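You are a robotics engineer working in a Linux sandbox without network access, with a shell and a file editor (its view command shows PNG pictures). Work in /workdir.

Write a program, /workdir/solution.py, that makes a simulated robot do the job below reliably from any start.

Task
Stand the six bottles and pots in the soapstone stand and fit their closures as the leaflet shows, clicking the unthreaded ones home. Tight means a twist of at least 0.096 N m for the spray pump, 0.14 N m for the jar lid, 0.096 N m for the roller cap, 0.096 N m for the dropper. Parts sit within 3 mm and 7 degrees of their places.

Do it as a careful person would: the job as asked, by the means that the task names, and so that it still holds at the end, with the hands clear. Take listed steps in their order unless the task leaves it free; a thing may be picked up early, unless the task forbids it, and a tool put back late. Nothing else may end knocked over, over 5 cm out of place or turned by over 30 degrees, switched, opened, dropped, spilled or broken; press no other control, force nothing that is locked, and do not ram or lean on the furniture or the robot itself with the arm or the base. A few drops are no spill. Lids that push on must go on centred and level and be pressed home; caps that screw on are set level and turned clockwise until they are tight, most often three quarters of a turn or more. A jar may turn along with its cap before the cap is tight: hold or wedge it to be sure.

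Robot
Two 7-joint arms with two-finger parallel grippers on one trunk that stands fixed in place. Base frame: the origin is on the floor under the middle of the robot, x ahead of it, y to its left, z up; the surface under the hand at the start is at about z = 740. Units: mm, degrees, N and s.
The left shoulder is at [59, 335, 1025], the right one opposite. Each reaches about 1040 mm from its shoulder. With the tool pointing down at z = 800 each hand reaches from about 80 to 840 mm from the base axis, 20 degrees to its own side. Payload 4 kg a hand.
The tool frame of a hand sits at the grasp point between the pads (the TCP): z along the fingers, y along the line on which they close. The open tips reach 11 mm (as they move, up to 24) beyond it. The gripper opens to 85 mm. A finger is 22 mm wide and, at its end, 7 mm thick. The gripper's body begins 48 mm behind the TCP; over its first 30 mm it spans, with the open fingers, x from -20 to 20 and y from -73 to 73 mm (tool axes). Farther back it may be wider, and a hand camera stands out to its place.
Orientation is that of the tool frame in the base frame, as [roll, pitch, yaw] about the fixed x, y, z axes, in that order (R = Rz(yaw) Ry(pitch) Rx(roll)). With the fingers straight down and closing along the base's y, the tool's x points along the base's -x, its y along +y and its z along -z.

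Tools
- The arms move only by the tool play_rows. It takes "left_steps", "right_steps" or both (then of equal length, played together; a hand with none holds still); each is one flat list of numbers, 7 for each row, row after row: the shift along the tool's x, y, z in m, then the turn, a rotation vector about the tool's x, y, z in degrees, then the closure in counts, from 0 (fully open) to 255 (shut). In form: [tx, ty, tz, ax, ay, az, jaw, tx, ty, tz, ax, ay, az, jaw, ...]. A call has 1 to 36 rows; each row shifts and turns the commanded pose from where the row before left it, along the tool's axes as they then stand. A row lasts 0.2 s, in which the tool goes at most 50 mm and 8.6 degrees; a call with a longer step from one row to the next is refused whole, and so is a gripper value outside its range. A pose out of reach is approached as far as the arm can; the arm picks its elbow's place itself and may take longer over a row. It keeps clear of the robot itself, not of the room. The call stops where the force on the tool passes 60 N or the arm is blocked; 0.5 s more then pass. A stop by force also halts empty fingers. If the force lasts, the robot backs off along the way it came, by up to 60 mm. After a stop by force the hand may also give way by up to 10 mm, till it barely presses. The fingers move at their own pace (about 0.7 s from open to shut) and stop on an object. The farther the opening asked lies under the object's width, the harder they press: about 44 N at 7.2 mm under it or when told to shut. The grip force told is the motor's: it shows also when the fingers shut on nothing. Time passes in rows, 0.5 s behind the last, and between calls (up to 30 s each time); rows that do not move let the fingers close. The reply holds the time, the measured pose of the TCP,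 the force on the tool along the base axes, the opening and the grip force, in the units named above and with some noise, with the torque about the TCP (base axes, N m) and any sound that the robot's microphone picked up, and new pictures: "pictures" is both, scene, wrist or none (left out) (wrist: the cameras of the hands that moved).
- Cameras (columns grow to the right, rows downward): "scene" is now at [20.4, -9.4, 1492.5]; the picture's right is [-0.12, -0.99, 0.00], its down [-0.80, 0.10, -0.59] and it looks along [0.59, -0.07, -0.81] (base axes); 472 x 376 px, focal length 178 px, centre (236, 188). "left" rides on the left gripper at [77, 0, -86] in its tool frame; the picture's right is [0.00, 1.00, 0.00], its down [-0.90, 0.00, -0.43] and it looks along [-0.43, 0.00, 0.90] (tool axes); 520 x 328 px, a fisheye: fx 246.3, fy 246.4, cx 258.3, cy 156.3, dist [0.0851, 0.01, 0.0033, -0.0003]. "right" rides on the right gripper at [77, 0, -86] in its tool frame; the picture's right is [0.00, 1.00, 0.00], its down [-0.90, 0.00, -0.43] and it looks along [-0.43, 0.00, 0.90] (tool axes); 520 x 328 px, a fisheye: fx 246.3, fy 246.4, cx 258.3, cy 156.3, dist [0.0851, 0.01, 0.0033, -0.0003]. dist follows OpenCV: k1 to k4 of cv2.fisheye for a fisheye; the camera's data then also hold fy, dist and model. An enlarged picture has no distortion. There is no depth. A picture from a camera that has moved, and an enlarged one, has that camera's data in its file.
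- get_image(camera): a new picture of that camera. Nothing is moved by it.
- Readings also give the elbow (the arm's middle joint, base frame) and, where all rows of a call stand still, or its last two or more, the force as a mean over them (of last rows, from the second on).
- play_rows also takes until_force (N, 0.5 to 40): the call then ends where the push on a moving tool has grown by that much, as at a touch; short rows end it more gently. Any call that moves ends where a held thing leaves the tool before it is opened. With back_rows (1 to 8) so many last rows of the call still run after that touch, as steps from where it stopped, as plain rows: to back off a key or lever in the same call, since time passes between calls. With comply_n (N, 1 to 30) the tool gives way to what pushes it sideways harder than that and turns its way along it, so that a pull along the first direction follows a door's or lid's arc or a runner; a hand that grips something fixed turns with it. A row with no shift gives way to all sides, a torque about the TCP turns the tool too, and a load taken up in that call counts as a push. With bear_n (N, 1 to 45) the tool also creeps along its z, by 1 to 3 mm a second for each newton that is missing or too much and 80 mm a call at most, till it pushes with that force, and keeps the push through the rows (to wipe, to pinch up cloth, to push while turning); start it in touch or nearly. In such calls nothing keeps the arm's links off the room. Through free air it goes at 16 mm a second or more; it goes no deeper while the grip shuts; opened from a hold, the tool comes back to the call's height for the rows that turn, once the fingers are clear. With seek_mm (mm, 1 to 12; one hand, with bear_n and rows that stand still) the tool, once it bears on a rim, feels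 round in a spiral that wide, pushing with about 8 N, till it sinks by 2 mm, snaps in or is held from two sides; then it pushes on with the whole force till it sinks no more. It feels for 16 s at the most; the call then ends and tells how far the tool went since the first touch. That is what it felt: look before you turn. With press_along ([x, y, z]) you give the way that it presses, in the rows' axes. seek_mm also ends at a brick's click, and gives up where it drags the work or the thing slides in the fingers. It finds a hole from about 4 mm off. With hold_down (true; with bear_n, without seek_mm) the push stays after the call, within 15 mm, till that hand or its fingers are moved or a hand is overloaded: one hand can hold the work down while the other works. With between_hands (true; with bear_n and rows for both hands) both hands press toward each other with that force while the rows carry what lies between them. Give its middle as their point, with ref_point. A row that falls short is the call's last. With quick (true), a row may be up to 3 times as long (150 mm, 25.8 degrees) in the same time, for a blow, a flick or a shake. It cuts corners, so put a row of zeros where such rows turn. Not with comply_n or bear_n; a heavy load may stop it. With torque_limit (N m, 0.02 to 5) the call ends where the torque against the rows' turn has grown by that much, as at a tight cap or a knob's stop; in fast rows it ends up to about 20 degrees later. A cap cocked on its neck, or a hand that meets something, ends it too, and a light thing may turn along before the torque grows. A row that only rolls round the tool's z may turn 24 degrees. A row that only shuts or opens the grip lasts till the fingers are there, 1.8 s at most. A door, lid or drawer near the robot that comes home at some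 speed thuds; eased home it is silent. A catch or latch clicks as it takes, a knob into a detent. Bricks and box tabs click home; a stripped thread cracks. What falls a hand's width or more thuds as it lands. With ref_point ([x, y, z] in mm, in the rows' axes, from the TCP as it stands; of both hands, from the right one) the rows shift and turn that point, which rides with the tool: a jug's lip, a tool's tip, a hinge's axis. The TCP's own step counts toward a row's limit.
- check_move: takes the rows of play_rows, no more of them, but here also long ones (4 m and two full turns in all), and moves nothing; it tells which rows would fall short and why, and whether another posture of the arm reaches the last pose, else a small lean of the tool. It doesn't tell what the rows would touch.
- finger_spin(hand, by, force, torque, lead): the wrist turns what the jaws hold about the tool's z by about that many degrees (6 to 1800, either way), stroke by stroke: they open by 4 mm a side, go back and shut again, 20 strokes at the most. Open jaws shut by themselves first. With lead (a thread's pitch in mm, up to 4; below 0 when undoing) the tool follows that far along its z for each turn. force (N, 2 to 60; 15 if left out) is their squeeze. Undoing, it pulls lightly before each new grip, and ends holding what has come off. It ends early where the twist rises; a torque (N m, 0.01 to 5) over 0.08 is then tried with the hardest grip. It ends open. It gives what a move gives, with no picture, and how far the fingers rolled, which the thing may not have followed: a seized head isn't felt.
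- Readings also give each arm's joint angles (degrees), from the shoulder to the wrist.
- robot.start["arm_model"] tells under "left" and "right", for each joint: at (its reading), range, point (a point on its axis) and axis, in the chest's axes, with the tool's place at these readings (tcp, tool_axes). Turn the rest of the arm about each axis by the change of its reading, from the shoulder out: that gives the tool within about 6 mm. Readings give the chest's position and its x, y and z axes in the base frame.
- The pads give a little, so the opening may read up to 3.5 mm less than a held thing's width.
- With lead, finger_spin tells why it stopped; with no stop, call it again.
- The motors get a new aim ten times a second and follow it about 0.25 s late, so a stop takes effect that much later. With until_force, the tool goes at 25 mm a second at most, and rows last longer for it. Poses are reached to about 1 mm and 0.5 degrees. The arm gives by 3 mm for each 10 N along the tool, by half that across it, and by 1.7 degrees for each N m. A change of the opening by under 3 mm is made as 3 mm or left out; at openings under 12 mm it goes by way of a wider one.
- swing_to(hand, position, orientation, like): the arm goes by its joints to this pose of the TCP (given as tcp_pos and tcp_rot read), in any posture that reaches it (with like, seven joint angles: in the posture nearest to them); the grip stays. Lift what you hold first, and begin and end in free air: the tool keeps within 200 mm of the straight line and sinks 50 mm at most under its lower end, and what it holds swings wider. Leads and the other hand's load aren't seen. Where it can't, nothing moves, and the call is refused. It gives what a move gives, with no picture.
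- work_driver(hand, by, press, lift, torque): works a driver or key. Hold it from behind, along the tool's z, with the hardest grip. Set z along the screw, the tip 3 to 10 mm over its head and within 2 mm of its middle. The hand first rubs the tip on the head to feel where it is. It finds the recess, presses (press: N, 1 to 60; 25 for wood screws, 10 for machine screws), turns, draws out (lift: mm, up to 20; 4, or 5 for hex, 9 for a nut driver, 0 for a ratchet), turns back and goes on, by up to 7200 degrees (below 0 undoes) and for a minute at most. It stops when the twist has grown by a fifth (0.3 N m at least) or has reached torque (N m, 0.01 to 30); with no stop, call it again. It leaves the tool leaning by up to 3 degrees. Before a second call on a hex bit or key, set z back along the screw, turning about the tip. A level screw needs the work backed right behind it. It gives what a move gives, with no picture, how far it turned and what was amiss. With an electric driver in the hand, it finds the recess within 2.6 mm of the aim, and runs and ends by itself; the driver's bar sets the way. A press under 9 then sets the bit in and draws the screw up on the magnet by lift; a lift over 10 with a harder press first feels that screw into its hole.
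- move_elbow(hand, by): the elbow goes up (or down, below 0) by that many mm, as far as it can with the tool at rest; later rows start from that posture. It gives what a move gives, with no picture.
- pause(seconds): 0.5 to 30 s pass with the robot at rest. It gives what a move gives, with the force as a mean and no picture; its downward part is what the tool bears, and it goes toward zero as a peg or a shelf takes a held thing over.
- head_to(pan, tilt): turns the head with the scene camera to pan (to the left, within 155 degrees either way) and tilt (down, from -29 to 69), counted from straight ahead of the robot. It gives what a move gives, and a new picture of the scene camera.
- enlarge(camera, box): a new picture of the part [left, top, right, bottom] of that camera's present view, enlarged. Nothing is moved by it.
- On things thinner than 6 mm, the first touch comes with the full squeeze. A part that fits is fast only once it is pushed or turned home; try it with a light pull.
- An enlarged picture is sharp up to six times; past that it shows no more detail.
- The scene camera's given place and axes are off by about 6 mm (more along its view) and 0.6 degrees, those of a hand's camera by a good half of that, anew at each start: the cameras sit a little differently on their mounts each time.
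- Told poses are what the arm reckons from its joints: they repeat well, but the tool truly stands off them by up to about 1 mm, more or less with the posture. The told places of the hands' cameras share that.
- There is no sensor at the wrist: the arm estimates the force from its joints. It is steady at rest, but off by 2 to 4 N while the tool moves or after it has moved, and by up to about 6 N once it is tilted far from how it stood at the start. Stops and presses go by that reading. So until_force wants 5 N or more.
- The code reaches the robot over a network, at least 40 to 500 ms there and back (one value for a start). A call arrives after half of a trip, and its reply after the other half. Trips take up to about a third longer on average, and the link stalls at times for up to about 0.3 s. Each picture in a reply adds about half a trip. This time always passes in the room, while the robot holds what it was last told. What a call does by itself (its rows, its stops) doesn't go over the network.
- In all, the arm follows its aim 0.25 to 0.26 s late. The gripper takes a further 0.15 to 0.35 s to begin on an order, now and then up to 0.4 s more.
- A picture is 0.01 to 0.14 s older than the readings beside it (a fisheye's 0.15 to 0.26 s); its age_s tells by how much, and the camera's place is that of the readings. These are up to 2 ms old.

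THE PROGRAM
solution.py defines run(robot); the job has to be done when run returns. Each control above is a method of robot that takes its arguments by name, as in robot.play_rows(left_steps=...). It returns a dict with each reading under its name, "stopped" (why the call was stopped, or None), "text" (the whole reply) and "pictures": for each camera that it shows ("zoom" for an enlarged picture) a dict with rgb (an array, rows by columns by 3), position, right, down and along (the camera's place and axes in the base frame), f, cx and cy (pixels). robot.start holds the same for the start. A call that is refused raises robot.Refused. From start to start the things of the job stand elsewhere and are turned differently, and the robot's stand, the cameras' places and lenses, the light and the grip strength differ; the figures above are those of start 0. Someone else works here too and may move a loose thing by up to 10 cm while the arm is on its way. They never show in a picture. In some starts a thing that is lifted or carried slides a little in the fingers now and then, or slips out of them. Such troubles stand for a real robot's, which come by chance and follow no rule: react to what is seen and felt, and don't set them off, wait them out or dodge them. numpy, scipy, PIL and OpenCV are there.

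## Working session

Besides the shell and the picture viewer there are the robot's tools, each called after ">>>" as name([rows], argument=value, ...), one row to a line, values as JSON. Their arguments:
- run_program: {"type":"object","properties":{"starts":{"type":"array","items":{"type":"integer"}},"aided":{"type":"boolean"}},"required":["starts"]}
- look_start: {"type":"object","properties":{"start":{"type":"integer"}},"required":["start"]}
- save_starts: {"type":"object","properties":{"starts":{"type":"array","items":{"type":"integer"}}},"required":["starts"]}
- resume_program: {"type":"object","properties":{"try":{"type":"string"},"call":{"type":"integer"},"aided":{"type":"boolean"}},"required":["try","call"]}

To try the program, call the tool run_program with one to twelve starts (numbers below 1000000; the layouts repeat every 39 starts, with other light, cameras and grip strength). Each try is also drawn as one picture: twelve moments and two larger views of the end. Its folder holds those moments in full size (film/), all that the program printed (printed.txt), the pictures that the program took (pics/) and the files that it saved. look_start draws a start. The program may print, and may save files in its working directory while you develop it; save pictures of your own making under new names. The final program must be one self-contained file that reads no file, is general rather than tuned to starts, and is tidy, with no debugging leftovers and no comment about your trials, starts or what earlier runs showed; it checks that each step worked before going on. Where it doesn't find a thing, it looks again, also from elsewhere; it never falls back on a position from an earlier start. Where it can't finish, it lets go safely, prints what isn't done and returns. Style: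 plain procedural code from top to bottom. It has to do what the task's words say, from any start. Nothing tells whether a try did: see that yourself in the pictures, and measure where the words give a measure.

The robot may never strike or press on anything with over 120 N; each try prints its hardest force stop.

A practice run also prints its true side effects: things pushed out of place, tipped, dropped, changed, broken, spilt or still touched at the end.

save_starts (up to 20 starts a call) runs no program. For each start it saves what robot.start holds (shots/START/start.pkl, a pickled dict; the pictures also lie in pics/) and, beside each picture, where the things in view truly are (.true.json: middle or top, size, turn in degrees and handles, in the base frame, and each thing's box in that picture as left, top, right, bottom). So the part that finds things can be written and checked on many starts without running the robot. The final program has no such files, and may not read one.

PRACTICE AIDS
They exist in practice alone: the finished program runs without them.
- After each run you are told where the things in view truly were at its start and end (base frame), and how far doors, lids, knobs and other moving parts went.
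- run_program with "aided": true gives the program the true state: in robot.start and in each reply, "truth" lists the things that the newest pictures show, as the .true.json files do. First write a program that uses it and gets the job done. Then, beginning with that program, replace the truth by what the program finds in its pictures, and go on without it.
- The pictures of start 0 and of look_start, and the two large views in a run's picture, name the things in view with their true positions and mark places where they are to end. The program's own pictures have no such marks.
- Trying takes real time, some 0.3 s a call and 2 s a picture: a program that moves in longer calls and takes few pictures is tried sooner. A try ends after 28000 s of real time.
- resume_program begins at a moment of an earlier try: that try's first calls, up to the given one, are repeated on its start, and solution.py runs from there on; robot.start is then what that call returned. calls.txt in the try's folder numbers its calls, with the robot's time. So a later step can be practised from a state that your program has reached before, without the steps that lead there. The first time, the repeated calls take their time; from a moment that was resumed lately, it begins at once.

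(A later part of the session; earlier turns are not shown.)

```bash
cd /workdir && cat src/k_job.py
```

```text
# ---- The job ----

def home(name):
    """Where a part belongs."""
    if name in POCKETS:
        return POSES["stand"] @ frame(np.eye(3), [*POCKETS[name], -STAND["depth"]])
    return POSES[SEATS[name][0]] @ frame(np.eye(3), UP * SEATS[name][1])


def base_of(name):
    """The bottle or pot that a part belongs to."""
    return name if name in POCKETS else base_of(SEATS[name][0])


def entry(name):
    """How high over its place a part is clear of what it goes into or over."""
    if name in POCKETS:
        return STAND["depth"]
    tops = [placed(POSES[part], UP * PARTS[part]["height"])[2] for part in DONE if base_of(part) == base_of(name)]
    return max(tops) - home(name)[2, 3]


def misfit(name):
    """How far a part is beside its place and over it, and how much it leans."""
    offset = bounds(name, POSES[name])[0] - bounds(name, home(name))[0]
    return np.linalg.norm(offset[:2]), offset[2], angle_between(POSES[name][:3, 2], UP)


def is_on_seat(name):
    """Whether a part sits squarely in its pocket or on its neck, home or not; one that is right down can't be beside it."""
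    if name not in POSES:
        return False
    aside, above, tilt = misfit(name)
    if name in FAST:
        return aside < 8 and above < 12 and tilt < 20
    facing = name not in LABELLED or POSES[name][:3, 1] @ home(name)[:3, 1] > 0.9
    return aside < (6 if above < 2 else 3.5) and -4 < above < (3 if name in POCKETS else 10) and tilt < 8 and facing


def plan_fitting(name):
    """The move that takes a part straight to its place, or None."""
    if name not in SLEEVED and angle_between(POSES[name][:3, 2], UP) > 20:
        return None
    goals = home(name)[None] if name in LABELLED else spun(home(name), 4 if name in POCKETS else 24)
    return plan_move(name, goals, 65 if name in POINTED else 95 if name in SLEEVED else 32, entry(name) + 20)


def plan_detour(name):
    """A move that leaves a part where it can be taken on from: to its place, or else to be stood up; or None."""
    here = POSES[name]
    for lying in (False, True):
        for plan in parkings(name, lying):
            POSES[name] = shifted(plan["rest"], -0.7 * UP)
            onward = next(parkings(name, False), None) if lying and name not in SLEEVED else plan_fitting(name)
            POSES[name] = here
            if onward:
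                return plan
    return None


def make_room(name):
    """Put a loose neighbour that is in the way somewhere else, or else shift the part itself; False if neither can be done."""
    skin, ease = placed(POSES[name], PARTS[name]["skin"]), grip_ease(name, POSES[name])
    gaps = {part: prism_distance(skin, np.array(part_prisms(part, POSES[part]))).min()
            for part in GRIPS if part in POSES and part not in DONE and part != name}
    for part in sorted(gaps, key=gaps.get):
        if gaps[part] < 70 and grip_ease(name, POSES[name], [part]) > 2 * ease + 0.3:
            locate(part)
            plan = next(itertools.chain(parkings(part, False), parkings(part, True)), None)
            if plan:
                note("plan", name, "moves " + part)
                park(part, plan)
                locate(part)
                return True
    plan = plan_shift(name)
    if plan:
        note("plan", name, f"nudge {plan['hand'][0]} {plan['push'].round()} lean {lean_of(plan['pose']):.0f} size {plan['size']:.0f}")
        (drag if plan["size"] else nudge)(name, plan)
        check_table(plan["pose"][:3, 3])
    return plan is not None


def fetch(name):
    """Get a part into a hand and over its place, putting it down on the way to grip it anew if need be."""
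    for _ in range(6):
        locate(name)
        if is_on_seat(name):
            raise Setback(f"the {name} turns out to be in its place")
        plan = plan_fitting(name)
        detour = None if plan else plan_detour(name)
        note("plan", name, plan and describe(plan), detour and describe(detour))
        if plan:
            take(name, plan, entry(name) + 20)
            return plan["hand"]
        if detour:
            park(name, detour)
        elif not make_room(name):
            break
    raise Setback(f"there is no way to grip the {name}")


def look_at_seat(hand, name):
    """From over its place, see how a part sits in the hand and where its place is."""
    if name in POCKETS:
        host, loose = "stand", (2, 2, 0.2, 0.02, 0.02, 0.3)
        view = check_hold(hand, corners(shifted(home(name), UP * STAND["depth"]), (60, 60)))
    else:
        host, loose = SEATS[name][0], (1, 1, 0.2, 0.2, 0.2, 0.5)
        view = check_hold(hand, ball(*bounds(host, POSES[host])))
    seen = fit(host, POSES[host], [view], (3, 2, 1.2), loose)
    note("seat", name, support(host, seen, [view]), seen[:3, 3] - POSES[host][:3, 3], turn_between(POSES[host], seen))
    POSES[host] = seen


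def aim(hand, height):
    """The tool pose that has the part in the hand some height over its place, turned as little as can be."""
    name, held = HELD[hand]
    now, goal = tool(hand) @ held, home(name)
    if PARTS[name]["square"]:
        goal = max(spun(goal, 4), key=lambda option: option[:3, 0] @ now[:3, 0])
    else:
        goal = goal @ frame(turn(UP * turn_between(goal, now)[2]), [0, 0, 0])
    return shifted(goal @ inverse(held), UP * height)


def height_left(hand):
    """How high the part in the hand still is over its place."""
    name, held = HELD[hand]
    return float((tool(hand) @ held)[2, 3] - home(name)[2, 3])


def log_state(tag, hand):
    off = (tool(hand) @ HELD[hand][1])[:3, 3] - home(HELD[hand][0])[:3, 3] if hand in HELD else tool(hand)[:3, 3]
    note(tag, off, np.array(NOW[hand + "_wrist_force"]), width(hand), LINK["clicked"])


def lower(hand, name):
    """Let the part in the hand down into its pocket or onto its neck until it bears; a plug feels round for its hole.

    A threaded closure that is on its neck at all is left there, since it might take the bottle along if lifted."""
    enough = 4.5 if name in POINTED else 5.5 if name in POCKETS else 8.5
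    threaded = name in SEATS and SEATS[name][2] > 0
    for force in (7, 11, 15):
        look_at_seat(hand, name)
        if height_left(hand) > entry(name) + 3 or force > 7:
            feel(hand, aim(hand, min(entry(name) + 5, height_left(hand))), 14, 5)
        if height_left(hand) > 32 and feel(hand, aim(hand, 24), force, 3) < 1.5:
            look_at_seat(hand, name)
        feel(hand, aim(hand, -5), force, 1.5)
        log_state("down", hand)
        if enough < height_left(hand) < (22 if threaded else 10 if name in POINTED else 0):
            seek = {} if threaded else {"seek_mm": 5}
            play(hand, [np.zeros(6)] * 2, bear_n=force + 2, press_along=(-tool(hand)[2, :3]).tolist(), **seek)
            note("  seek", extra_text())
            log_state("sought", hand)
        if height_left(hand) < (12 if threaded and force == 15 else enough):
            return
        glide(hand, shifted(tool(hand), UP * 7), 5)
    raise Setback(f"the {name} does not go in")


def press(hand, name, depth, more=0.0):
    """Push a part straight down, harder step by step until it clicks or has sunk by some depth, and ease off again.

    The arm gives sideways under the load; the rows make up for that as it grows and wanes. A slanted hand pushes
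    only lightly. Where the hardest push is not enough, the hand is sent down by some more."""
    start, at_ease, axes = tool(hand), force_on(hand), tool(hand)[:3, :3]
    forces, last, made_up = [9, 15, 22, 30, 38, 45, 45] if lean_of(start) < 35 else [9, 15], 9, np.zeros(3)
    while forces:
        force = forces.pop(0)
        if force == 22 and JAWS[hand] > 0:
            set_jaws(hand, 0)
        aside = ((start - tool(hand))[:3, 3] + 0.15 * (force_on(hand) - at_ease)) * [1, 1, 0]
        aside += (made_up + aside) * (force - last) / max(last, 15)
        play(hand, [[*aside @ axes / 3, 0, 0, 0]] * 3, bear_n=force, press_along=(-axes[2]).tolist())
        note("  press", force, tool(hand)[:3, 3] - start[:3, 3], force_on(hand), LINK["clicked"])
        if more and force == last == 45 and not LINK["clicked"]:
            play(hand, [[*-axes[2] * more / 2, 0, 0, 0]] * 2 + [np.zeros(6)] * 2)
        sunk = start[2, 3] - tool(hand)[2, 3]
        if sunk > depth + 6:
            play(hand, [[*axes[2] * (sunk + 0.3 * force) / 6, 0, 0, 0]] * 6)
            raise Setback(f"the {hand} hand has slid off what it pressed")
        if force >= last and (not forces or LINK["clicked"] or sunk > depth):
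            forces = [eased for eased in (31, 21, 12, 5) if eased < force - 3]
        last, made_up = force, made_up + aside
    if LINK["clicked"]:
        FAST.append(name)


def follow_stack(bottle, views):
    """Note how a bottle has shifted in its pocket, with all that is on it."""
    shift = (fit(bottle, POSES[bottle], views, (4, 3, 2, 1.2), (2, 2, 0.1, 0.1, 0.1, 1)) - POSES[bottle])[:3, 3] * [1, 1, 0]
    note("  stack", shift)
    for part in DONE:
        if base_of(part) == bottle:
            POSES[part] = shifted(POSES[part], shift)


def look_seated(name):
    """See how a part sits at its place; it is forgotten if it isn't there."""
    centre, radius = bounds(name, shifted(home(name), 3 * UP))
    views = close_views(nearer_hand(centre), centre, radius + 10, 3, [name, "stand"])
    if name in SEATS:
        follow_stack(base_of(name), views)
    square = level(frame(POSES[name][:3, :3], home(name)[:3, 3]))
    mouth = frame(np.eye(3), square[:3, 3] + UP * entry(name))
    cocked = [shifted(mouth @ frame(turn(turn(UP * side)[:, 0] * tilt), [0, 0, 0]) @ inverse(mouth) @ square, UP * tilt / 3.5)
              for side in range(0, 360, 45) for tilt in (14, 28)]
    best = (-1.0, None)
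    for guesses_of_pose in ([POSES[name], square, shifted(square, 5 * UP), shifted(square, 10 * UP)], cocked):
        if best[0] < 2 * plausible(name):
            poses = [fit(name, pose, views, (4, 3, 2, 1.2), (3, 3, 4, 3, 3, 3)) for pose in guesses_of_pose]
            best = max([best] + [(merit(name, pose, views) - 0.003 * angle_between(pose[:3, 2], UP), pose) for pose in poses],
                       key=lambda pair: pair[0])
    score, POSES[name] = best
    note("seated", name, score, misfit(name), turn_between(home(name), POSES[name])[2] if name in POCKETS else "")
    if score < (0.2 if name in FAST else 0.8) * plausible(name):
        forget(name)
        raise Setback(f"the {name} is not in its place")
    if name in LABELLED:
        POSES[name] = turned_to_label(name, POSES[name], views)


def set_in(name):
    """Bring a part to its place and leave it there, pressed home if it goes without turning."""
    hand = fetch(name)
    LINK["clicked"] = False
    lower(hand, name)
    checkpoint("down " + name)
    if name in SEATS and not SEATS[name][2]:
        press(hand, name, max(height_left(hand), 0) + 3.5)
        log_state("pressed", hand)
    let_go(hand)
    look_seated(name)


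def plan_upright(name, height, opening, widest):
    """Hand, pose and posture for the fingers to stand on a part's axis, and how far they can turn clockwise from there."""
    point = np.array([*bounds(name, POSES[name])[0][:2], height])
    yaws, options = np.arange(360, 0, -10), []
    for hand, lean in itertools.product(HANDS, (0, 2, 4, 6, 9)):
        tilt = turn(lean * unit(np.cross(UP, ARMS[hand]["point"][1] - point)))
        poses = np.array([backed(frame(tilt @ hand_down(yaw), point), tip_reach(opening)) for yaw in yaws])
        prisms = obstacles(skip=[part for part in [*DONE, name] if base_of(part) == base_of(name)])
        gaps = np.min([nearest(backed(poses, back), hand_points(opening + 12), prisms, 14).min(axis=1)
                       for back in (-7, 20, BACK)], axis=0)
        joints, cost = best_postures(hand, poses, angles(hand), obstacles(hand))
        for k, steps in itertools.product(np.nonzero(np.isfinite(cost))[0], range(min(2, widest // 10), widest // 10 + 1)):
            gap = np.take(gaps, range(k, k + steps + 1 + (steps > 0)), mode="wrap").min()
            if gap > 3 and joints[k, 6] + 10 * steps < ARMS[hand]["range"][6, 1] - 35:
                options.append((cost[k] + 1.2 * lean - gap / 3 + 25 / (steps + 1), hand, poses[k], joints[k], 10 * steps))
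    for _, hand, pose, near, stroke in sorted(options, key=lambda option: option[0])[:60]:
        stops = way_in(hand, pose, near, [backed(pose, BACK)])
        if stops and free_way(hand, (tool(hand), angles(hand)), stops[0], hand_clusters(opening + 12), obstacles(hand)):
            note("upright", name, hand, lean_of(pose), stroke, stops[0][1].round())
            return hand, pose, stops[0][1], stroke
    raise Setback(f"no hand gets over the {name}")


def push_home(name):
    """Press a part home with the shut fingers on its top; a pointed one is gripped instead every other time."""
    PUSHED.append(name)
    LINK["clicked"] = False
    low, high = GRIPS[name][0]
    size = 2 * PARTS[name]["radius"] if name in POINTED and PUSHED.count(name) % 2 else 0
    level = max(low + 1, high - 10) if size else PARTS[name]["height"]
    hand, pose, posture, _ = plan_upright(name, POSES[name][2, 3] + level, size, 0)
    engage(hand)
    set_jaws(hand, size and size + 12)
    travel(hand, backed(pose, BACK), posture)
    if size:
        reach_round(hand, name, pose)
        squeeze(hand, size)
    if size or feel(hand, backed(pose, -8), 6, 2) > 1.5:
        press(hand, name, 6, 2.5 * (PUSHED.count(name) > 1))
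    set_jaws(hand, size and size + 12)
    glide(hand, backed(pose, BACK), 15)


def screw(name):
    """Turn a closure that sits on its neck until it is tight."""
    size, pitch = 2 * PARTS[name]["radius"], 4 if PARTS[name]["radius"] > 20 else 3
    low, high = GRIPS[name][0]
    start = POSES[name][2, 3]
    hand, pose, posture, stroke = plan_upright(name, start + max(low + 4.5, high - 16), size, 120)
    engage(hand)
    set_jaws(hand, size + 12)
    travel(hand, backed(pose, BACK), posture)
    reach_round(hand, name, pose)
    turned = stops = 0
    while stops < 2 and turned < 1500:
        reply = call("finger_spin", hand=hand, by=stroke, lead=pitch, force=15, torque=1.8 * SEATS[name][2])
        turned += reply["fingers rolled"]
        stops = stops + 1 if reply["stopped"] else 0
        note("  spin", reply["fingers rolled"], reply["strokes"], (inverse(pose) @ tool(hand))[:3, 3], (reply["stopped"] or "")[:140])
        sunk = np.clip(turned / 360 * pitch, 0, max(start - home(name)[2, 3], 0))
        back = shifted(pose, -UP * sunk)
        play(hand, rows_between(tool(hand), back, 10, 8))
    note("screwed", name, turned, stops)
    if stops:
        FAST.append(name)
        squeeze(hand, size)
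        play(hand, [[0, 0, 0, 0, 0, -2]] * 2)
        set_jaws(hand, size + 12)
    glide(hand, backed(tool(hand), BACK), 15)
    if not stops:
        raise Setback(f"the {name} does not get tight")


def install(name):
    """Bring a part home from wherever it is, and see that it is."""
    if is_on_seat(name):
        look_seated(name)
    if not is_on_seat(name):
        set_in(name)
        if not is_on_seat(name):
            raise Setback(f"the {name} does not sit right")
    threaded = name in SEATS and SEATS[name][2] > 0
    if threaded or name in SEATS and name not in FAST:
        (screw if threaded else push_home)(name)
        look_seated(name)
    if not is_on_seat(name) or misfit(name)[1] > 2.8 and (threaded or name not in FAST):
        raise Setback(f"the {name} is not home")
    POSES[name] = level(frame(POSES[name][:3, :3], [*bounds(name, POSES[name])[0][:2], home(name)[2, 3]]))
    DONE.append(name)


def is_due(name):
    """Whether a part is still to be fitted, with all that goes under it in place."""
    stack = [part for part in [*POCKETS, *SEATS] if base_of(part) == base_of(name)]
    return name not in DONE and all(part in DONE for part in stack[:stack.index(name)])


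def attempt(step, *arguments):
    """Try a step; after a setback, free the hands. True if it worked."""
    try:
        step(*arguments)
        return True
    except TROUBLES as trouble:
        print(f"Setback: {trouble}.")
    try:
        recover()
    except TROUBLES as trouble:
        print(f"Setback: {trouble}.")
    return False


def run(robot):
    """Fit all parts in their order; one that fails again and again is tried once more at the end."""
    begin(robot)
    if any(attempt(look_over, pan) for pan in (0, -12, 12)):
        for name in [*POCKETS, *SEATS] * 2:
            for tries in range(5):
                if is_due(name) and not attempt(install, name):
                    attempt(check_stand)
                    if name in POSES and not is_on_seat(name):
                        attempt(check_table, POSES[name][:3, 3])
                    if name in POSES and not is_on_seat(name) and tries == 1:
                        attempt(look_elsewhere, name)
    for hand in HANDS:
        attempt(rest, hand)
    undone = [name for name in [*POCKETS, *SEATS] if name not in DONE]
    print(f"Not done: {', '.join(undone)}." if undone else "All parts are in place.")
```

```bash
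cd /workdir && cat src/j_hands.py; awk '$2>=250 || 1' runs/034_start1018/calls.txt | head -5; wc -l runs/034_start1018/calls.txt; cat dbg.py x5.py res.sh
```

```text
# ---- Taking, carrying and letting go ----

def squeeze(hand, size, firm=False):
    """Close the jaws on a part: lightly on a wide one unless told to be firm, and hard on a narrow one."""
    set_jaws(hand, 0 if firm or size <= 20 else size - 3.5)
    if not size - 5 < width(hand) < size + 3.5:
        raise Setback(f"the jaws closed to {width(hand):.0f} mm on {size:.0f} mm")


def centred(held, level, roll):
    """A part's pose in the tool frame once the jaws have closed on it at some height along its axis."""
    point = placed(held, UP * level)
    axis = unit(held[:3, 2] * [1, 0, 1])
    across = unit(np.cross(axis, [0, 1, 0]))
    sides = [np.c_[across, np.cross(axis, across), axis] @ turn(UP * spin) for spin in range(roll, 360, 90)]
    rotation = max(sides, key=lambda side: side[:, 0] @ held[:3, 0])
    return frame(rotation, point * [1, 0, 1] - rotation @ UP * level)


def reach_round(hand, name, pose):
    """Bring the open fingers round a part."""
    if feel(hand, pose, 9) > 2.5:
        raise Setback(f"the fingers met something on the way to the {name}")


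def pick(name, plan):
    """Take hold of a part, after a last look at it."""
    hand, grip, start = plan["hand"], plan["grip"], plan["start"]
    engage(hand)
    set_jaws(hand, plan["size"] + plan["play"])
    travel(hand, backed(start @ grip, BACK), plan["posture"])
    settle()
    centre, radius = bounds(name, start)
    view = photograph(hand, ball(centre, radius + 8))
    pose = fit(name, start, [view], (3, 2, 1.2), (1.5, 1.5, 0.4, 0.4, 0.4, 0.8))
    note("last look", name, merit(name, pose, [view]), pose[:3, 3] - start[:3, 3], turn_between(start, pose))
    if merit(name, pose, [view]) < 0.4 * plausible(name):
        SNAGS.append(start @ grip)
        raise Setback(f"the {name} is not where it was")
    try:
        reach_round(hand, name, pose @ grip)
        note("arrive", (inverse(pose @ grip) @ tool(hand))[:3, 3], turn_between(pose @ grip, tool(hand)))
        squeeze(hand, plan["size"], plan["firm"])
    except Setback:
        SNAGS.append(pose @ grip)
        set_jaws(hand, plan["size"] + plan["play"])
        feel(hand, backed(pose @ grip, BACK), 20)
        raise
    note("grip", name, plan["size"], width(hand), NOW[hand + "_finger_force"], NOW[hand + "_wrist_force"])
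    held = centred(inverse(tool(hand)) @ pose, placed(grip, UP * (tip_reach(plan["size"]) - 6))[2], roll_of(name, start))
    if not PARTS[name]["square"]:
        held = max(spun(held, 4), key=lambda option: option[:3, 0] @ grip[0, :3])
    HELD[hand], GRIPPED[hand], TAKEN[hand] = (name, held), held, tool(hand) @ held
    del POSES[name]


def is_empty(hand):
    """Whether the jaws hold nothing; if they have gone slack, they are closed further to be sure."""
    if JAWS[hand] > 0 and NOW[hand + "_finger_force"] < 8:
        set_jaws(hand, 0)
    return width(hand) < 5


def check_hold(hand, also=np.zeros((0, 3))):
    """Look at the part in the hand and note how it sits there, slid or not; returns the view.

    A slide along the line of sight hardly shows, so it takes more to be believed."""
    name, held = HELD[hand][0], GRIPPED[hand]
    settle()
    if is_empty(hand):
        raise Setback(f"the {name} has slipped out")
    was, axes = tool(hand) @ held, tool(hand)[:3, :3]
    centre, radius = bounds(name, was)
    view = photograph(hand, np.r_[ball(centre, radius + 6), also])
    pose = fit(name, was, [view], (3, 2, 1.2), (1, 0.4, 1, 0.5, 1.5, 0.5), axes)
    best = first = (merit(name, pose, [view]), pose)
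    sinking = unit(axes[:, 1] * axes[2, 1] - UP)
    doubt = 0.1 + 0.16 * (sinking @ unit(centre - view["pose"][:3, 3])) ** 8
    pivot = frame(np.eye(3), placed(tool(hand), UP * (tip_reach(width(hand)) - 8)))
    for slide, twist in itertools.product(range(0, 33, 4), (0, -8, 8)):
        if slide > 12 and best[0] > plausible(name):
            break
        guess = shifted(pivot @ frame(turn(axes[:, 1] * twist), [0, 0, 0]) @ inverse(pivot) @ was, slide * sinking)
        pose = fit(name, guess, [view], (4, 3, 2, 1.2), (2, 0.4, 2, 0.5, 3, 0.5), axes)
        score = merit(name, pose, [view]) - doubt - 0.012 * angle_between(pose[:3, 2], was[:3, 2])
        if score > max(best[0], plausible(name)):
            best = (score, pose)
    new = inverse(tool(hand)) @ best[1]
    note("hold", name, first[0], best[0], placed(new, PARTS[name]["middle"]) - placed(held, PARTS[name]["middle"]),
         held[:3, :3] @ turn_between(held, new), width(hand))
    if np.linalg.norm(placed(new, PARTS[name]["middle"]) - placed(held, PARTS[name]["middle"])) > 1.8:
        GRIPPED[hand] = new
    HELD[hand] = view["held"] = (name, new)
    return view


def let_go(hand):
    """Open the jaws a little and draw the hand back."""
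    if is_empty(hand):
        raise Setback(f"the {HELD[hand][0]} has slipped out")
    name, held = HELD.pop(hand)
    POSES[name] = tool(hand) @ held
    set_jaws(hand, min(85, width(hand) + 9))
    glide(hand, backed(tool(hand), BACK), 15)


def lift(hand):
    glide(hand, shifted(tool(hand), UP * lift_height(tool(hand) @ HELD[hand][1])), 10)


def carry(hand, goal, rise, near):
    """Bring the part in the hand to some height over a goal, in a posture near a given one."""
    over = shifted(goal @ inverse(HELD[hand][1]), UP * rise)
    posture, cost = (row[0] for row in best_postures(hand, [over], near, obstacles(hand)))
    travel(hand, over, posture if np.isfinite(cost) else None)


def put_down(hand, goal):
    """Set the part in the hand down on what is below it, at about a goal."""
    check_hold(hand)
    goal = goal @ inverse(HELD[hand][1])
    feel(hand, shifted(goal, UP * 8), 14, 5)
    touched = feel(hand, shifted(goal, -UP * 12), 6, 1.5)
    note("put down", touched, tool(hand)[:3, 3] - goal[:3, 3])
    let_go(hand)


def take(name, plan, rise):
    """Pick a part up and bring it over the goal of a plan."""
    hand = plan["hand"]
    pick(name, plan)
    lift(hand)
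    check_hold(hand)
    try:
        carry(hand, plan["goal"], rise, plan["over"])
    except Setback:
        SNAGS.append(plan["start"] @ plan["grip"])
        raise


def park(name, plan):
    """Put a part down somewhere else."""
    take(name, plan, 25)
    put_down(plan["hand"], plan["goal"])
    POSES[name] = plan["rest"]


def nudge(name, plan):
    """Push a part along the table with the shut fingers; the same push is not tried again soon."""
    hand, start, way = plan["hand"], plan["pose"], unit(plan["push"])
    SNAGS.append(start)
    engage(hand)
    set_jaws(hand, 0)
    travel(hand, backed(start, BACK), plan["posture"])
    if feel(hand, start, 7) < 2.5:
        if feel(hand, shifted(tool(hand), plan["push"] + 4 * way), 8, 3) < np.linalg.norm(plan["push"]) / 2:
            POSES[name] = plan["rest"]
        glide(hand, shifted(tool(hand), -3 * way + UP), 5)
    note("nudged", name, plan["push"], (tool(hand) - start)[:3, 3])
    glide(hand, backed(tool(hand), BACK), 15)


def drag(name, plan):
    """Pinch a part, lightly lest it spring out, and draw it along the table."""
    hand = plan["hand"]
    pick(name, plan)
    feel(hand, shifted(tool(hand), plan["push"] + 0.5 * UP), 10, 4)
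    POSES[name] = tool(hand) @ HELD.pop(hand)[1]
    set_jaws(hand, plan["size"] + 9)
    glide(hand, backed(tool(hand), BACK), 15)


def recover():
    """After a setback, leave both hands empty and in free air."""
    for hand in list(HELD):
        name = HELD[hand][0]
        try:
            settle()
            if not is_empty(hand):
                lift(hand)
                carry(hand, TAKEN[hand], 25, angles(hand))
                put_down(hand, TAKEN[hand])
        except Setback:
            settle()
        if hand in HELD and not is_empty(hand):
            feel(hand, shifted(tool(hand), UP * (ROOM["top"] - tool(hand)[2, 3])), 6)
            POSES[name] = tool(hand) @ HELD.pop(hand)[1]
            set_jaws(hand, min(85, width(hand) + 9))
        elif hand in HELD:
            POSES[name] = tool(hand) @ HELD.pop(hand)[1]
            forget(name)
    for hand in HANDS:
        if tool(hand)[2, 3] < ROOM["top"] + 150:
            feel(hand, shifted(tool(hand), UP * 60), 15)
1 6.1 s swing_to
2 15.0 s swing_to
3 16.2 s head_to
4 16.4 s enlarge
5 16.7 s enlarge
1671 runs/034_start1018/calls.txt


import pickle as _pickle, time as _time, copy as _copy
np.set_printoptions(precision=2, suppress=True, linewidth=170)
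DBG = {"n": 0, "views": [], "tag": "", "t0": _time.time()}
_call, _make_view = call, make_view
def call(control, **arguments):
    reply = _call(control, **arguments)
    DBG["n"] += 1
    h = arguments.get("hand") or ("left" if "left_steps" in arguments else "right" if "right_steps" in arguments else None)
    if h:
        extra = " / ".join(l for l in reply["text"].splitlines() if l.split(":")[0].strip() not in LINK["robot"].start and "joints allow" not in l and "mean force" not in l)
        opts = {k: v for k, v in arguments.items() if k in ("bear_n", "until_force", "by")}
        open("trace.txt", "a").write(f"{DBG['n']} {NOW['time_s']:.1f} {control[:4]} {h[0]} {opts or ''} {tool(h)[:3,3].round(1)} F{force_on(h)} w{width(h):.1f}/{JAWS[h]:.0f} g{NOW[h+'_finger_force']} J{angles(h).round()} {("LIKE" + str(np.round(arguments["like"]))) if "like" in arguments and np.abs(angles(h) - arguments["like"]).max() > 6 else ""} {extra[:260]}\n")
    if "truth" in reply: DBG.setdefault("truth", {}).update({t["name"]: t for t in reply["truth"]} if isinstance(reply["truth"], list) else {})
    for l in reply["text"].splitlines():
        if l.startswith("heard"): note("  ", l)
    return reply
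def make_view(picture, hand=None):
    view = _make_view(picture, hand)
    view["n"] = DBG["n"]
    DBG["views"].append(dict({k: v for k, v in view.items() if k != "rgb"}, tag=DBG["tag"], poses=dict(POSES), done=list(DONE), time=NOW["time_s"],
                             joints=angles(hand) if hand else None))
    return view
def dump():
    _pickle.dump({"views": DBG["views"], "ROOM": ROOM, "POSES": POSES, "CAMERAS": CAMERAS, "ARMS": ARMS, "NOW": {k: v for k, v in NOW.items() if k != "pictures"}, "extra": DBG.get("extra")}, open("log.pkl", "wb"))
_Setback_init = Setback.__init__
def _init(self, *a):
    _Setback_init(self, *a)
    open("setbacks.txt", "a").write(f"{DBG['n']} {NOW.get('time_s')} {a}\n")
Setback.__init__ = _init

def _fmt(x):
    if isinstance(x, (float, np.floating)): return f"{x:.2f}"
    if isinstance(x, np.ndarray) and x.shape == (4, 4): return f"<{x[:3,3].round(1)} t{angle_between(x[:3,2],UP):.1f}>"
    if isinstance(x, (list, tuple)): return "(" + " ".join(_fmt(y) for y in x) + ")"
    return str(x)
def note(*a):
    open("notes.txt", "a").write(f"{DBG['n']} {NOW['time_s']:.0f}s v{len(DBG['views'])} " + " ".join(_fmt(x) for x in a) + "\n")
def extra_text():
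    keys = [k for k in NOW if k not in ("text", "pictures")]
    return " / ".join(l for l in NOW["text"].splitlines() if l.split(":")[0].strip() not in keys or l.split(":")[0].strip() not in DBG.setdefault("keys", set(LINK["robot"].start)))[:300]
def describe(p):
    g = p['grip']
    return f"{p['hand'][0]} c{p['cost']:.1f} w{p['size']:.0f} pl{p['play']} pick{lean_of(p['start']@g):.0f} put{lean_of(p['goal']@g):.0f} tipz{(g[:3,3]+g[:3,2]*tip_reach(p['size']))[2]:.0f}"
def checkpoint(label):
    DBG.setdefault("checks", []).append((DBG["n"], label, _copy.deepcopy(dict(ROOM=ROOM, POSES=POSES, CAMERAS=CAMERAS, ARMS=ARMS, HELD=HELD, LAST=LAST, TAKEN=TAKEN, GRIPPED=GRIPPED, JAWS=JAWS, DONE=DONE, FAST=FAST))))
    _pickle.dump(DBG["checks"], open("checks.pkl", "wb"))
    note("CHECKPOINT", label)
def restore(robot, blob):
    import base64
    state = _pickle.loads(base64.b64decode(blob))
    LINK["robot"] = robot
    NOW.update(robot.start)
    for shape in PARTS.values(): prepare_shape(shape)
    for k, v in state.items():
        globals()[k].update(v) if isinstance(v, dict) else globals()[k].extend(v)
    for k in [k for k in LAST if LAST[k].shape == (3,)]: LAST[k] = frame(np.eye(3), LAST[k])
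    for h in HANDS: ARMS[h].setdefault("zeros", np.zeros(7))
_install, _run, _begin, _look_over = install, run, begin, look_over
def install(name):
    import traceback
    DBG["tag"] = name
    checkpoint(f"begin {name}")
    try:
        _install(name)
    except Setback as e:
        note("SETBACK", name, e)
        raise
    except Exception:
        note("ERROR", traceback.format_exc()[-700:])
        raise Setback("error")
    finally:
        dump()
def look_over(pan):
    DBG["tag"] = "survey"
    if "BLOB" not in globals():
        _look_over(pan)
def begin(robot):
    restore(robot, BLOB) if "BLOB" in globals() else _begin(robot)
def print(*a):
    note("PRINT", *a)
def run(robot):
    import builtins, resource
    try:
        _run(robot)
        builtins.print("not done:", [n for n in GRIPS if n not in DONE], round(_time.process_time()), resource.getrusage(0).ru_maxrss // 1024)
    finally:
        dump()
_look_seated, _due5 = look_seated, is_due
def look_seated(name):
    try: _look_seated(name)
    finally:
        t = DBG.get("truth", {}).get(name.replace("kohl stick", "kohl stopper"))
        if t: note("  TRUE", name, t["centre"], t["foot_top_z"], t["tilt"], "seat", t["centre"][2] - PARTS[name]["height"] / 2 - 750)
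def is_due(name):
    DBG.setdefault("tries", {})
    ok = _due5(name) and DBG["tries"].get(name, 0) < globals().get("CAP", 3)
    if ok: DBG["tries"][name] = DBG["tries"].get(name, 0) + 1
    return ok
#!/bin/bash
# res.sh RUN LABEL xfile : build solution.py with the checkpoint state embedded
cd /workdir && python3 - "$1" "$2" <<'PY'
import pickle,sys,base64
C=[c for c in pickle.load(open(f'runs/{sys.argv[1]}/checks.pkl','rb')) if c[1]==sys.argv[2] or str(c[0])==sys.argv[2]][0]
open('/tmp/blob.py','w').write(f'\nBLOB = {base64.b64encode(pickle.dumps(C[2]))!r}\n');print('n',C[0],C[1])
PY
./mk.sh /tmp/blob.py $3
```

```bash
cd /workdir && awk '$2>=240 && $2<=480' runs/034_start1018/calls.txt | awk '{printf "%s:%s:%s ", $1,$2,substr($4,1,4)}'; echo; cat src/g_look.py src/h_track.py
```

```text
152:243.4:play 153:244.6:paus 154:244.7:enla 155:247.5:swin 156:248.7:paus 157:248.8:enla 158:254.4:swin 159:255.6:paus 160:255.8:enla 161:257.4:play 162:258.5:paus 163:258.7:enla 164:262.9:play 165:263.8:play 166:267.7:swin 167:268.8:play 168:269.9:paus 169:270.1:enla 170:273.3:play 171:274.6:play 172:275.8:play 173:277.0:paus 174:277.1:enla 175:279.4:play 176:282.0:swin 177:284.6:swin 178:287.2:swin 179:290.5:swin 180:293.1:swin 181:300.9:play 182:302.1:paus 183:302.3:enla 184:304.1:play 185:306.6:play 186:307.8:play 187:309.3:play 188:310.9:play 189:312.1:paus 190:312.2:enla 191:314.8:play 192:315.9:paus 193:316.1:enla 194:321.0:swin 195:325.0:swin 196:326.2:paus 197:326.3:enla 198:328.0:play 199:329.2:paus 200:329.3:enla 201:332.0:play 202:333.2:play 203:334.3:paus 204:334.5:enla 205:337.7:play 206:339.4:play 207:340.7:play 208:341.9:paus 209:342.0:enla 210:343.6:play 211:345.3:swin 212:347.1:swin 213:349.1:play 214:350.3:paus 215:350.4:enla 216:352.1:play 217:355.8:play 218:357.0:play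 219:358.5:play 220:359.7:play 221:361.1:swin 222:362.3:paus 223:362.4:enla 224:365.0:play 225:366.1:paus 226:366.3:enla 227:372.4:swin 228:373.6:paus 229:373.8:enla 230:377.9:play 231:379.5:play 232:380.6:paus 233:380.8:enla 234:384.0:play 235:385.1:paus 236:385.3:enla 237:388.4:swin 238:389.6:paus 239:389.7:enla 240:404.3:swin 241:406.9:swin 242:408.1:paus 243:408.3:enla 244:408.5:enla 245:409.9:play 246:411.1:paus 247:411.2:enla 248:411.5:enla 249:413.2:play 250:414.4:paus 251:414.5:enla 252:414.8:enla 253:416.1:play 254:417.3:paus 255:417.5:enla 256:417.7:enla 257:419.5:play 258:420.6:paus 259:420.8:enla 260:421.1:enla 261:422.6:play 262:423.8:paus 263:423.9:enla 264:424.2:enla 265:425.8:play 266:426.9:paus 267:427.1:enla 268:427.3:enla 269:428.7:play 270:429.9:paus 271:430.0:enla 272:430.3:enla 273:432.1:play 274:433.2:paus 275:433.4:enla 276:433.6:enla 277:435.0:play 278:436.2:paus 279:436.3:enla 280:436.6:enla 281:438.9:play 282:440.1:paus 283:440.2:enla 284:440.5:enla 285:442.0:play 286:443.2:paus 287:443.4:enla 288:443.6:enla 289:450.3:play 290:451.5:paus 291:451.6:enla 292:454.2:play 293:455.3:paus 294:455.5:enla 295:457.5:play 296:458.6:paus 297:458.8:enla 298:462.9:swin 299:464.0:play 300:465.1:paus 301:465.3:enla 302:468.2:play 303:469.5:play 304:472.9:swin 305:473.7:play 306:474.9:paus 307:475.1:enla 308:478.3:play 


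# ---- Looking over the table ----

def corners(pose, half):
    return placed(pose, [[x * half[0], y * half[1], 0] for x in (-1, 1) for y in (-1, 1)])


def stand_views(hand):
    """Views of the stand from sides and distances as unlike as the hand can reach."""
    centre = POSES["stand"][:3, 3]
    poses = np.array([viewpoint(hand, centre + turn(UP * yaw) @ [0, aside, 0], distance, yaw, lean)
                      for yaw in range(0, 360, 30) for lean in (-10, 20, 50)
                      for distance, aside in ((260, 0), (340, 80), (340, -80))])
    prisms = obstacles(hand)
    joints, cost = best_postures(hand, poses, angles(hand), prisms)
    usable = np.nonzero((cost < 3) & (nearest(poses, carried(hand), prisms).min(axis=1) > 16))[0]
    traits = np.c_[poses[:, :3, 0], 1.5 * poses[:, :3, 2], (poses[:, :3, 3] - centre) / 200]
    chosen = list(usable[np.argsort(cost[usable])[:1]])
    while 0 < len(chosen) < min(7, len(usable)):
        novelty = np.linalg.norm(traits[usable, None] - traits[chosen], axis=2).min(axis=1)
        chosen.append(usable[np.argmax(novelty / (3 + cost[usable]))])
    views = []
    for k in sorted(chosen, key=lambda k: joints[k, 6] + joints[k, 4]):
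        try:
            travel(hand, poses[k], joints[k])
        except Setback:
            continue
        settle()
        views.append(photograph(hand, corners(POSES["stand"], np.add(STAND["half"], 12))))
    return views


def sight_stand(hand, views):
    """The views that show the stand well, each with its pose before the camera; notes how the camera shows its colour."""
    sightings, shades = [], []
    for view in views:
        if match_edges("stand", POSES["stand"], view, 2)["seen"] < 0.7:
            continue
        seeds = [(0, 0, 0)] if sightings else itertools.product((0, 180), (0, -18, 18), (0, -18, 18))
        tries = [POSES["stand"] @ frame(turn(UP * spin), [x, y, 0]) for spin, x, y in seeds]
        tries = [fit("stand", pose, [view], (14, 10, 6, 3), (15, 15, 4, 0.5, 0.5, 8)) for pose in tries]
        pose = max(tries, key=lambda guess: support("stand", guess, [view])[0])
        pose = fit("stand", pose, [view], (3, 2, 1.5, 1), (10, 10, 10, 2, 2, 2))
        if support("stand", pose, [view])[0] > 0.6:
            POSES["stand"] = level(pose)
            sightings.append((view, inverse(view["pose"]) @ pose))
            pixels = project(view, placed(pose, [[x, y, 0] for x in (-42, -38, 38, 42) for y in range(-50, 60, 5)]))
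            shades.append(sample(view["rgb"], pixels[inside(view, pixels)]))
    if len(sightings) < 4:
        raise Setback(f"the {hand} camera does not see the stand well")
    CAMERAS[hand]["white"] = np.median(tint(np.concatenate(shades)), axis=0)
    return sightings


def calibrate(sightings):
    """Find the cameras' seats on their mounts and the joints' zeros with which all sightings agree on the stand's pose."""
    rough = shifted(POSES["stand"], UP * (ROOM["top"] + STAND["high"] - POSES["stand"][2, 3]))

    def errors_of(values):
        POSES["stand"] = rough @ frame(turn(UP * values[3]), values[:3])
        errors = [values[2:3] / 0.4]
        for hand, own in zip(HANDS, values[4:].reshape(2, 13)):
            CAMERAS[hand]["fix"], ARMS[hand]["zeros"] = frame(turn(own[3:6]), own[:3]), own[6:].copy()
            errors.append(own / [2.5, 2.5, 5, 0.35, 0.35, 0.35, *[0.05] * 7])
        for view, seen in sightings:
            pose = true_pose(view) @ seen
            errors += [(pose - POSES["stand"])[:3, 3] / [0.2, 0.2, 0.3], turn_between(POSES["stand"], pose) / [0.2, 0.2, 0.07]]
        return np.concatenate(errors)

    errors_of(optimize.least_squares(errors_of, np.zeros(30), loss="soft_l1", f_scale=1.5).x)
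    note("calibrated", POSES["stand"], *[ARMS[hand]["zeros"] for hand in HANDS])


def level(pose):
    return frame(turn(UP * np.degrees(np.arctan2(pose[1, 0], pose[0, 0]))), pose[:3, 3])


def survey(hand, yaw=0):
    """Overlapping views from above of the hand's half of the table."""
    engage(hand)
    middle = np.mean([pose[:3, 3] for pose in ROOM["boards"].values()], axis=0)
    side = 1 if hand == "left" else -1
    views = []
    for column, y in enumerate(middle[1] + side * np.array([40, 235, 430])):
        for x in (middle[0] + np.array([-290, -150, -10, 110]))[::-1 if column % 2 else 1]:
            target = np.array([x, min(y, ROOM["high"][1] - 150), ROOM["top"]])
            try:
                travel(hand, viewpoint(hand, target, 350, yaw, np.interp(x, [330, 450], [8, 25])))
            except Setback:
                continue
            settle()
            views += [snap(hand, [left, 20, left + 170, 190]) for left in (93, 253)]
    if not views:
        raise Setback(f"the {hand} hand can't look over the table")
    return views


def seen_board(rough, views):
    return fit("board", rough, views, (30, 20, 12, 6, 3, 1.5), (30, 30, 0.1, 0.03, 0.03, 3))


def measure_room(views):
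    """Correct by the hands' views where the boards, the walls and the leaflet are."""
    drift = np.zeros(3)
    for key, rough in ROOM["boards"].items():
        note_board(key, seen_board(rough, views))
        drift[:2] += (ROOM["boards"][key] - rough)[:2, 3] / 2
    for name in ("back wall", "left wall", "window sill"):
        ROOM["fixtures"][name][9:12] += drift
    ROOM.update(low=ROOM["low"] + drift[:2], high=ROOM["high"] + drift[:2])
    foot = fit("leaflet", shifted(ROOM["leaflet"], drift), views, (30, 20, 12, 6, 3, 1.5), (30, 30, 0.1, 0.05, 0.05, 2))
    note_leaflet(foot, 1.2 if support("leaflet", foot, views)[0] > 0.15 else 12)


def look_round(pan):
    """The head camera's views of the table, with the head turned on by some angle."""
    ahead, tilt = NOW["head pan, tilt"]
    whole = make_view(call("head_to", pan=ahead + pan, tilt=tilt)["pictures"]["scene"])
    views = [whole]
    for y in (300, -100, -500):
        pixels = project(whole, ball(np.array([600, y, ROOM["top"]]), 330)[[0, 1, 3, 4]])
        box = np.clip([pixels.min(axis=0), pixels.max(axis=0)], 0, whole["rgb"].shape[1::-1])
        views.append(make_view(call("enlarge", camera="scene", box=box.astype(int).ravel().tolist())["pictures"]["zoom"]))
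    return views


def begin(robot):
    """Take in what the robot tells of itself; the room counts as blocked until it has been seen."""
    LINK["robot"] = robot
    NOW.update(robot.start)
    learn_arms(robot.start)
    learn_cameras(robot.start)
    for shape in PARTS.values():
        prepare_shape(shape)
    ROOM.update(top=TABLE, boards={}, berths={}, fixtures={"trunk": block([-200, -200, 0], [90, 200, 1600]),
                                                           "table": block([150, -2000, 0], [2000, 2000, TABLE + 150]),
                                                           "shelf": block([-500, -2000, SHELF], [2000, 2000, 2500])})
    JAWS.update(left=85, right=85)
    for hand in HANDS:
        note_berth(hand)


# ---- Keeping track of things ----

def close_views(hand, centre, radius, count, skip=(), distance=215, facing=UP):
    """Enlarged views of a place from several directions, all more or less toward a given one."""
    engage(hand)
    mount = CAMERAS[hand]["mount"][:3, 3]
    rays = [turn(UP * side) @ turn([0, slant, 0]) @ UP for side in range(0, 360, 30) for slant in (18, 32, 44)]
    hidden = np.array([blocked(ball(centre, radius / 2)[:5], np.tile(distance * ray, (5, 1)), obstacles(skip=skip)).mean()
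                       for ray in rays])
    grips = [hand_down(yaw, lean) for yaw in range(0, 360, 30) for lean in (0, 20, 40)]
    poses = np.array([frame(grip, centre + distance * ray - grip @ mount) for ray in rays for grip in grips])
    rays, hidden = np.repeat(rays, len(grips), axis=0), np.repeat(hidden, len(grips))
    pixels = lens_pixels(hand, (ball(centre, radius) - poses[:, None, :3, 3]) @ poses[:, :3, :3])
    usable = np.nonzero(((pixels > [45, 6]) & (pixels < [475, 196])).all(axis=(1, 2)) & (rays @ facing > 0.35))[0]
    prisms = obstacles(hand)
    usable = usable[nearest(poses[usable], carried(hand), prisms).min(axis=1) > 22]
    poses, rays, hidden = poses[usable], rays[usable], hidden[usable]
    joints, cost = best_postures(hand, poses, angles(hand), prisms)
    cost += 5 * hidden + np.abs(rays[:, 2] - 0.82) * 3
    views, apart = [], np.full(len(poses), 55.0)
    for _ in range(count + 3):
        price = cost + np.abs(joints - angles(hand)).max(axis=1) / 45 - apart / 9
        if len(views) == count or not np.isfinite(price).any():
            break
        k = price.argmin()
        cost[k] = np.inf
        try:
            travel(hand, poses[k], joints[k])
        except Setback:
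            cost[np.abs(joints - joints[k]).max(axis=1) < 25] += 3
            continue
        settle()
        views.append(photograph(hand, ball(centre, radius)))
        apart = np.minimum(apart, np.degrees(np.arccos(np.clip(rays @ rays[k], -1, 1))))
    if len(views) < 2:
        raise Setback(f"the {hand} hand can't look at {centre.round()}")
    return views


def nearer_hand(place):
    """The hand to use at a place: the one that is out already, if it reaches well."""
    def span(hand):
        return np.linalg.norm(place[:2] - ARMS[hand]["point"][1, :2])

    busy = [hand for hand in HANDS if np.linalg.norm(tool(hand)[:3, 3] - REST[hand]) > 20 and span(hand) < 700]
    return min(busy or HANDS, key=span)


def bounds(name, pose):
    """Middle and radius of a ball round a thing."""
    shape = PARTS[name]
    return placed(pose, UP * shape["height"] / 2), np.hypot(shape["height"] / 2, 1.1 * shape["radius"])


def lettering(name, pose, views):
    """How much a bottle's side -y looks lettered; not a number if the views hardly show it."""
    half, top = PARTS[name]["radius"], PARTS[name]["rings"][2, 0]
    across, upward = np.linspace(-0.5, 0.5, 30) * half, np.linspace(0.56, 0.86, 20)[:, None] * top
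    patch = np.stack(np.broadcast_arrays(across, -half, upward), axis=-1)
    points = placed(pose, patch).reshape(-1, 3)
    total = weight = 0.0
    for view in views:
        eye, pixels = view["pose"][:3, 3], project(view, points)
        shown = inside(view, pixels) & ~blocked(points, eye - points, screens(view, name))
        facing = max(0, -pose[:3, 1] @ unit(eye - points.mean(axis=0)) - 0.15) * (shown.mean() > 0.8)
        grey = np.log(sample(colours(view), pixels)[:, 0].reshape(20, 30) / np.float32(16) + 10)
        strokes = np.abs(grey - cv2.blur(grey, (7, 1))) > 0.05
        total += facing * (strokes.mean() + 0.5 * likeness("label", hues(view, pixels)).mean())
        weight += facing
    return total / weight if weight > 0.08 else np.nan


def turned_to_label(name, pose, views):
    """The pose of a standing bottle, turned so that its label is on the side -y; unseen sides are looked at if need be."""
    sides = [pose @ frame(turn(UP * spin), [0, 0, 0]) for spin in range(0, 360, 90)]
    centre, radius = bounds(name, pose)
    scores = [lettering(name, side, views) for side in sides]
    for k, facing in enumerate(-side[:3, 1] for side in sides):
        if np.isnan(scores[k]) and np.nan_to_num(scores).max() < 0.42:
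            try:
                views = views + close_views(nearer_hand(centre), centre, radius + 12, 2, [name, "stand"], facing=facing)
            except Setback:
                continue
            scores = [lettering(name, side, views) for side in sides]
    note("label", name, np.array(scores))
    return sides[np.nan_to_num(scores, nan=0.38).argmax()]


def plausible(name):
    """The merit from which a part counts as seen."""
    return 0.1 if name in MIRRORING else 0.18


def forget(name):
    """Note that a part is not where it was thought to be."""
    LAST[name] = POSES.pop(name)
    FAST[:] = [part for part in FAST if part != name]


def grounded(name, pose):
    """A part's pose put right in height, if it is all but on the ground."""
    ground = np.array([ROOM["fixtures"][key] for key in ("table", *ROOM["boards"])] + part_prisms("stand", POSES["stand"]))
    gap = prism_distance(placed(pose, PARTS[name]["skin"]), ground).min()
    lying = -4 < gap < (0 if name in SLEEVED and pose[2, 2] > 0.9 else 3)
    return shifted(pose, UP * (np.clip(gap, -0.7, 0.7) - gap)) if lying else pose


def inspect(name):
    """Look closely at a loose part where it is thought to be and note its best pose there; returns the merit."""
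    centre, radius = bounds(name, POSES[name])
    views = close_views(nearer_hand(centre), centre, radius + 12, 4, [name])
    found = [refined(name, POSES[name], views), search_at(name, placed(POSES[name], PARTS[name]["middle"]), views, count=8)]
    if SLEEVED.get(name) in POSES and np.linalg.norm(POSES[SLEEVED[name]][:2, 3] - centre[:2]) < 12:
        found.append(search_sleeve(name, centre, views))
    score, pose = max(found, key=lambda pair: pair[0])
    note("inspect", name, score, pose, [f[0] for f in found])
    POSES[name] = grounded(name, pose)
    if name in LABELLED and score > plausible(name) and pose[2, 2] > 0.9:
        POSES[name] = turned_to_label(name, POSES[name], views)
    return score


def review(views):
    """Forget the loose parts that some views don't show where they were, and look in them for all that is missing."""
    for name in [name for name in GRIPS if name in POSES and name not in DONE]:
        shown = views_of(POSES[name][:3, 3], views, 5)
        if sum(match_edges(name, POSES[name], view, 1)["seen"] for view in shown) > 2.5 and \
                refined(name, POSES[name], shown)[0] < 0.4 * plausible(name):
            note("review drops", name)
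            forget(name)
    return search([name for name in PARTS if name not in POSES], views)


def confirm(name, doubts, tried):
    """Look closely at the places where a part may be, adding them to those tried; True once it is seen."""
    poses = [POSES.pop(name)] if name in POSES else []
    for pose in poses + [pose for part, pose in doubts if part == name][:3]:
        if all(np.linalg.norm(bounds(name, pose)[0] - bounds(name, earlier)[0]) > 10 for _, earlier in tried):
            POSES[name] = pose
            try:
                score = inspect(name)
            except Setback:
                score = 0.0
            tried.append((score, POSES[name]))
            if score > 1.4 * plausible(name):
                return True
            del POSES[name]
    return False


def hunt(name, doubts=()):
    """Look for a part: round where it was last known, then all over the table, and again from other sides."""
    tried = []
    if confirm(name, doubts, tried):
        return
    for yaw in [None] * (name in LAST) + [35, -35, 0]:
        if yaw is None:
            place = np.array([*bounds(name, LAST[name])[0][:2], ROOM["top"] + 20])
            views = close_views(nearer_hand(place), place, 118, 5, distance=345)
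        else:
            views = [view for hand in HANDS for view in survey(hand, yaw)]
        doubts = review(views)
        sighted = POSES.get(name)
        note("hunt", name, yaw, POSES.get(name), [pose for part, pose in doubts if part == name])
        if confirm(name, doubts, tried):
            return
        score, pose = max(tried, key=lambda pair: pair[0], default=(0, None))
        agreed = sighted is not None and pose is not None and \
            np.linalg.norm(bounds(name, sighted)[0] - bounds(name, pose)[0]) < 5
        if yaw is not None and score > (0.3 if agreed else 1) * plausible(name):
            POSES[name] = pose
            return
    raise Setback(f"the {name} is nowhere to be seen")


def locate(name):
    """Make sure of a loose part's pose."""
    if name in LAST:
        POSES.setdefault(name, LAST[name])
    if name in POSES and inspect(name) < plausible(name):
        forget(name)
    if name not in POSES:
        hunt(name)


def look_elsewhere(name):
    """A part that shows only faintly and can't be taken may be a false sighting: see whether it shows better elsewhere."""
    tried = [(inspect(name), POSES[name])]
    if tried[0][0] < 0.3:
        views = [view for hand in HANDS for view in survey(hand, 35)]
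        here = POSES.pop(name)[:3, 3]
        found = sorted(candidates(name, colour_spots([name], views), views, 10), key=lambda entry: -entry[0])
        confirm(name, [(name, pose) for score, pose, *_ in found
                       if score > 0 and overlap(name, pose) < 6 and np.linalg.norm(pose[:3, 3] - here) > 35], tried)
        POSES[name] = max(tried, key=lambda pair: pair[0])[1]


def check_stand():
    """See that the stand is where it was; if it isn't, look for it nearby and note that all in it has moved along."""
    def sought(pose, shown):
        pose = fit("stand", pose, shown, (14, 9, 5, 2.5, 1.2), (15, 15, 0.2, 0.02, 0.02, 8))
        return support("stand", pose, shown)[0], pose

    was = POSES["stand"]
    views = close_views(nearer_hand(was[:3, 3]), was[:3, 3], 135, 3, ["stand", *DONE], 400)
    score, pose = sought(was, views)
    if score < 0.5:
        steps = range(-100, 101, 20)
        seeds = [was @ frame(turn(UP * spin), [x, y, 0]) for x, y, spin in itertools.product(steps, steps, (0, -12, 12))]
        likely = sorted((sought(seed, views[:1]) for seed in seeds), key=lambda pair: -pair[0])[:12]
        score, pose = max((sought(seed, views) for _, seed in likely), key=lambda pair: pair[0])
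    note("stand", score, pose, was)
    if score > 0.5 and np.linalg.norm(corners(pose, STAND["half"]) - corners(was, STAND["half"]), axis=1).max() > 3:
        POSES.update({name: pose @ inverse(was) @ POSES[name] for name in ["stand", *DONE]})


def check_table(place):
    """Look over the half of the table round a place: its board may have slid, with all that is on it."""
    key, was = min(ROOM["boards"].items(), key=lambda entry: abs(entry[1][1, 3] - place[1]))
    views = survey("left" if was[1, 3] > ROOM["boards"][1 - key][1, 3] else "right")
    pose = seen_board(was, views)
    note("board", support("board", pose, views), support("board", was, views), pose[:3, 3] - was[:3, 3], turn_between(was, pose))
    moved = np.linalg.norm(corners(pose, BOARD["half"]) - corners(was, BOARD["half"]), axis=1).max()
    if moved > 2.5 and support("board", pose, views)[0] > support("board", was, views)[0]:
        POSES.update({name: pose @ inverse(was) @ POSES[name] for name in POSES
                      if name in PARTS and is_over(placed(POSES[name], PARTS[name]["middle"]), was, BOARD["half"])})
        note_board(key, pose)
    review(views)


def look_over(pan):
    """Find the table, calibrate both hands' cameras and find all things."""
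    for hand in HANDS[::-1]:
        rest(hand)
    views = look_round(pan)
    find_room(views)
    POSES.clear()
    POSES["stand"] = spot_stand(views)[1]
    views, sightings = [], []
    for hand in HANDS:
        engage(hand)
        close, wide = stand_views(hand), survey(hand)
        sightings += sight_stand(hand, close + wide)
        views += wide
    calibrate(sightings)
    for view in views:
        view["pose"] = true_pose(view)
    measure_room(views)
    find_towel(views)
    del ROOM["fixtures"]["unseen things"]
    doubts = search(list(PARTS), views)
    note("missing", [name for name in PARTS if name not in POSES])
    for name in [*SLEEVES, *GRIPS]:
        if name not in POSES:
            confirm(name, doubts, [])
    if any(name not in POSES for name in PARTS):
        doubts = review([view for hand in HANDS[::-1] for view in survey(hand, -35)])
        for name in [*SLEEVES, *GRIPS]:
            if name not in POSES:
                confirm(name, doubts, [])
```

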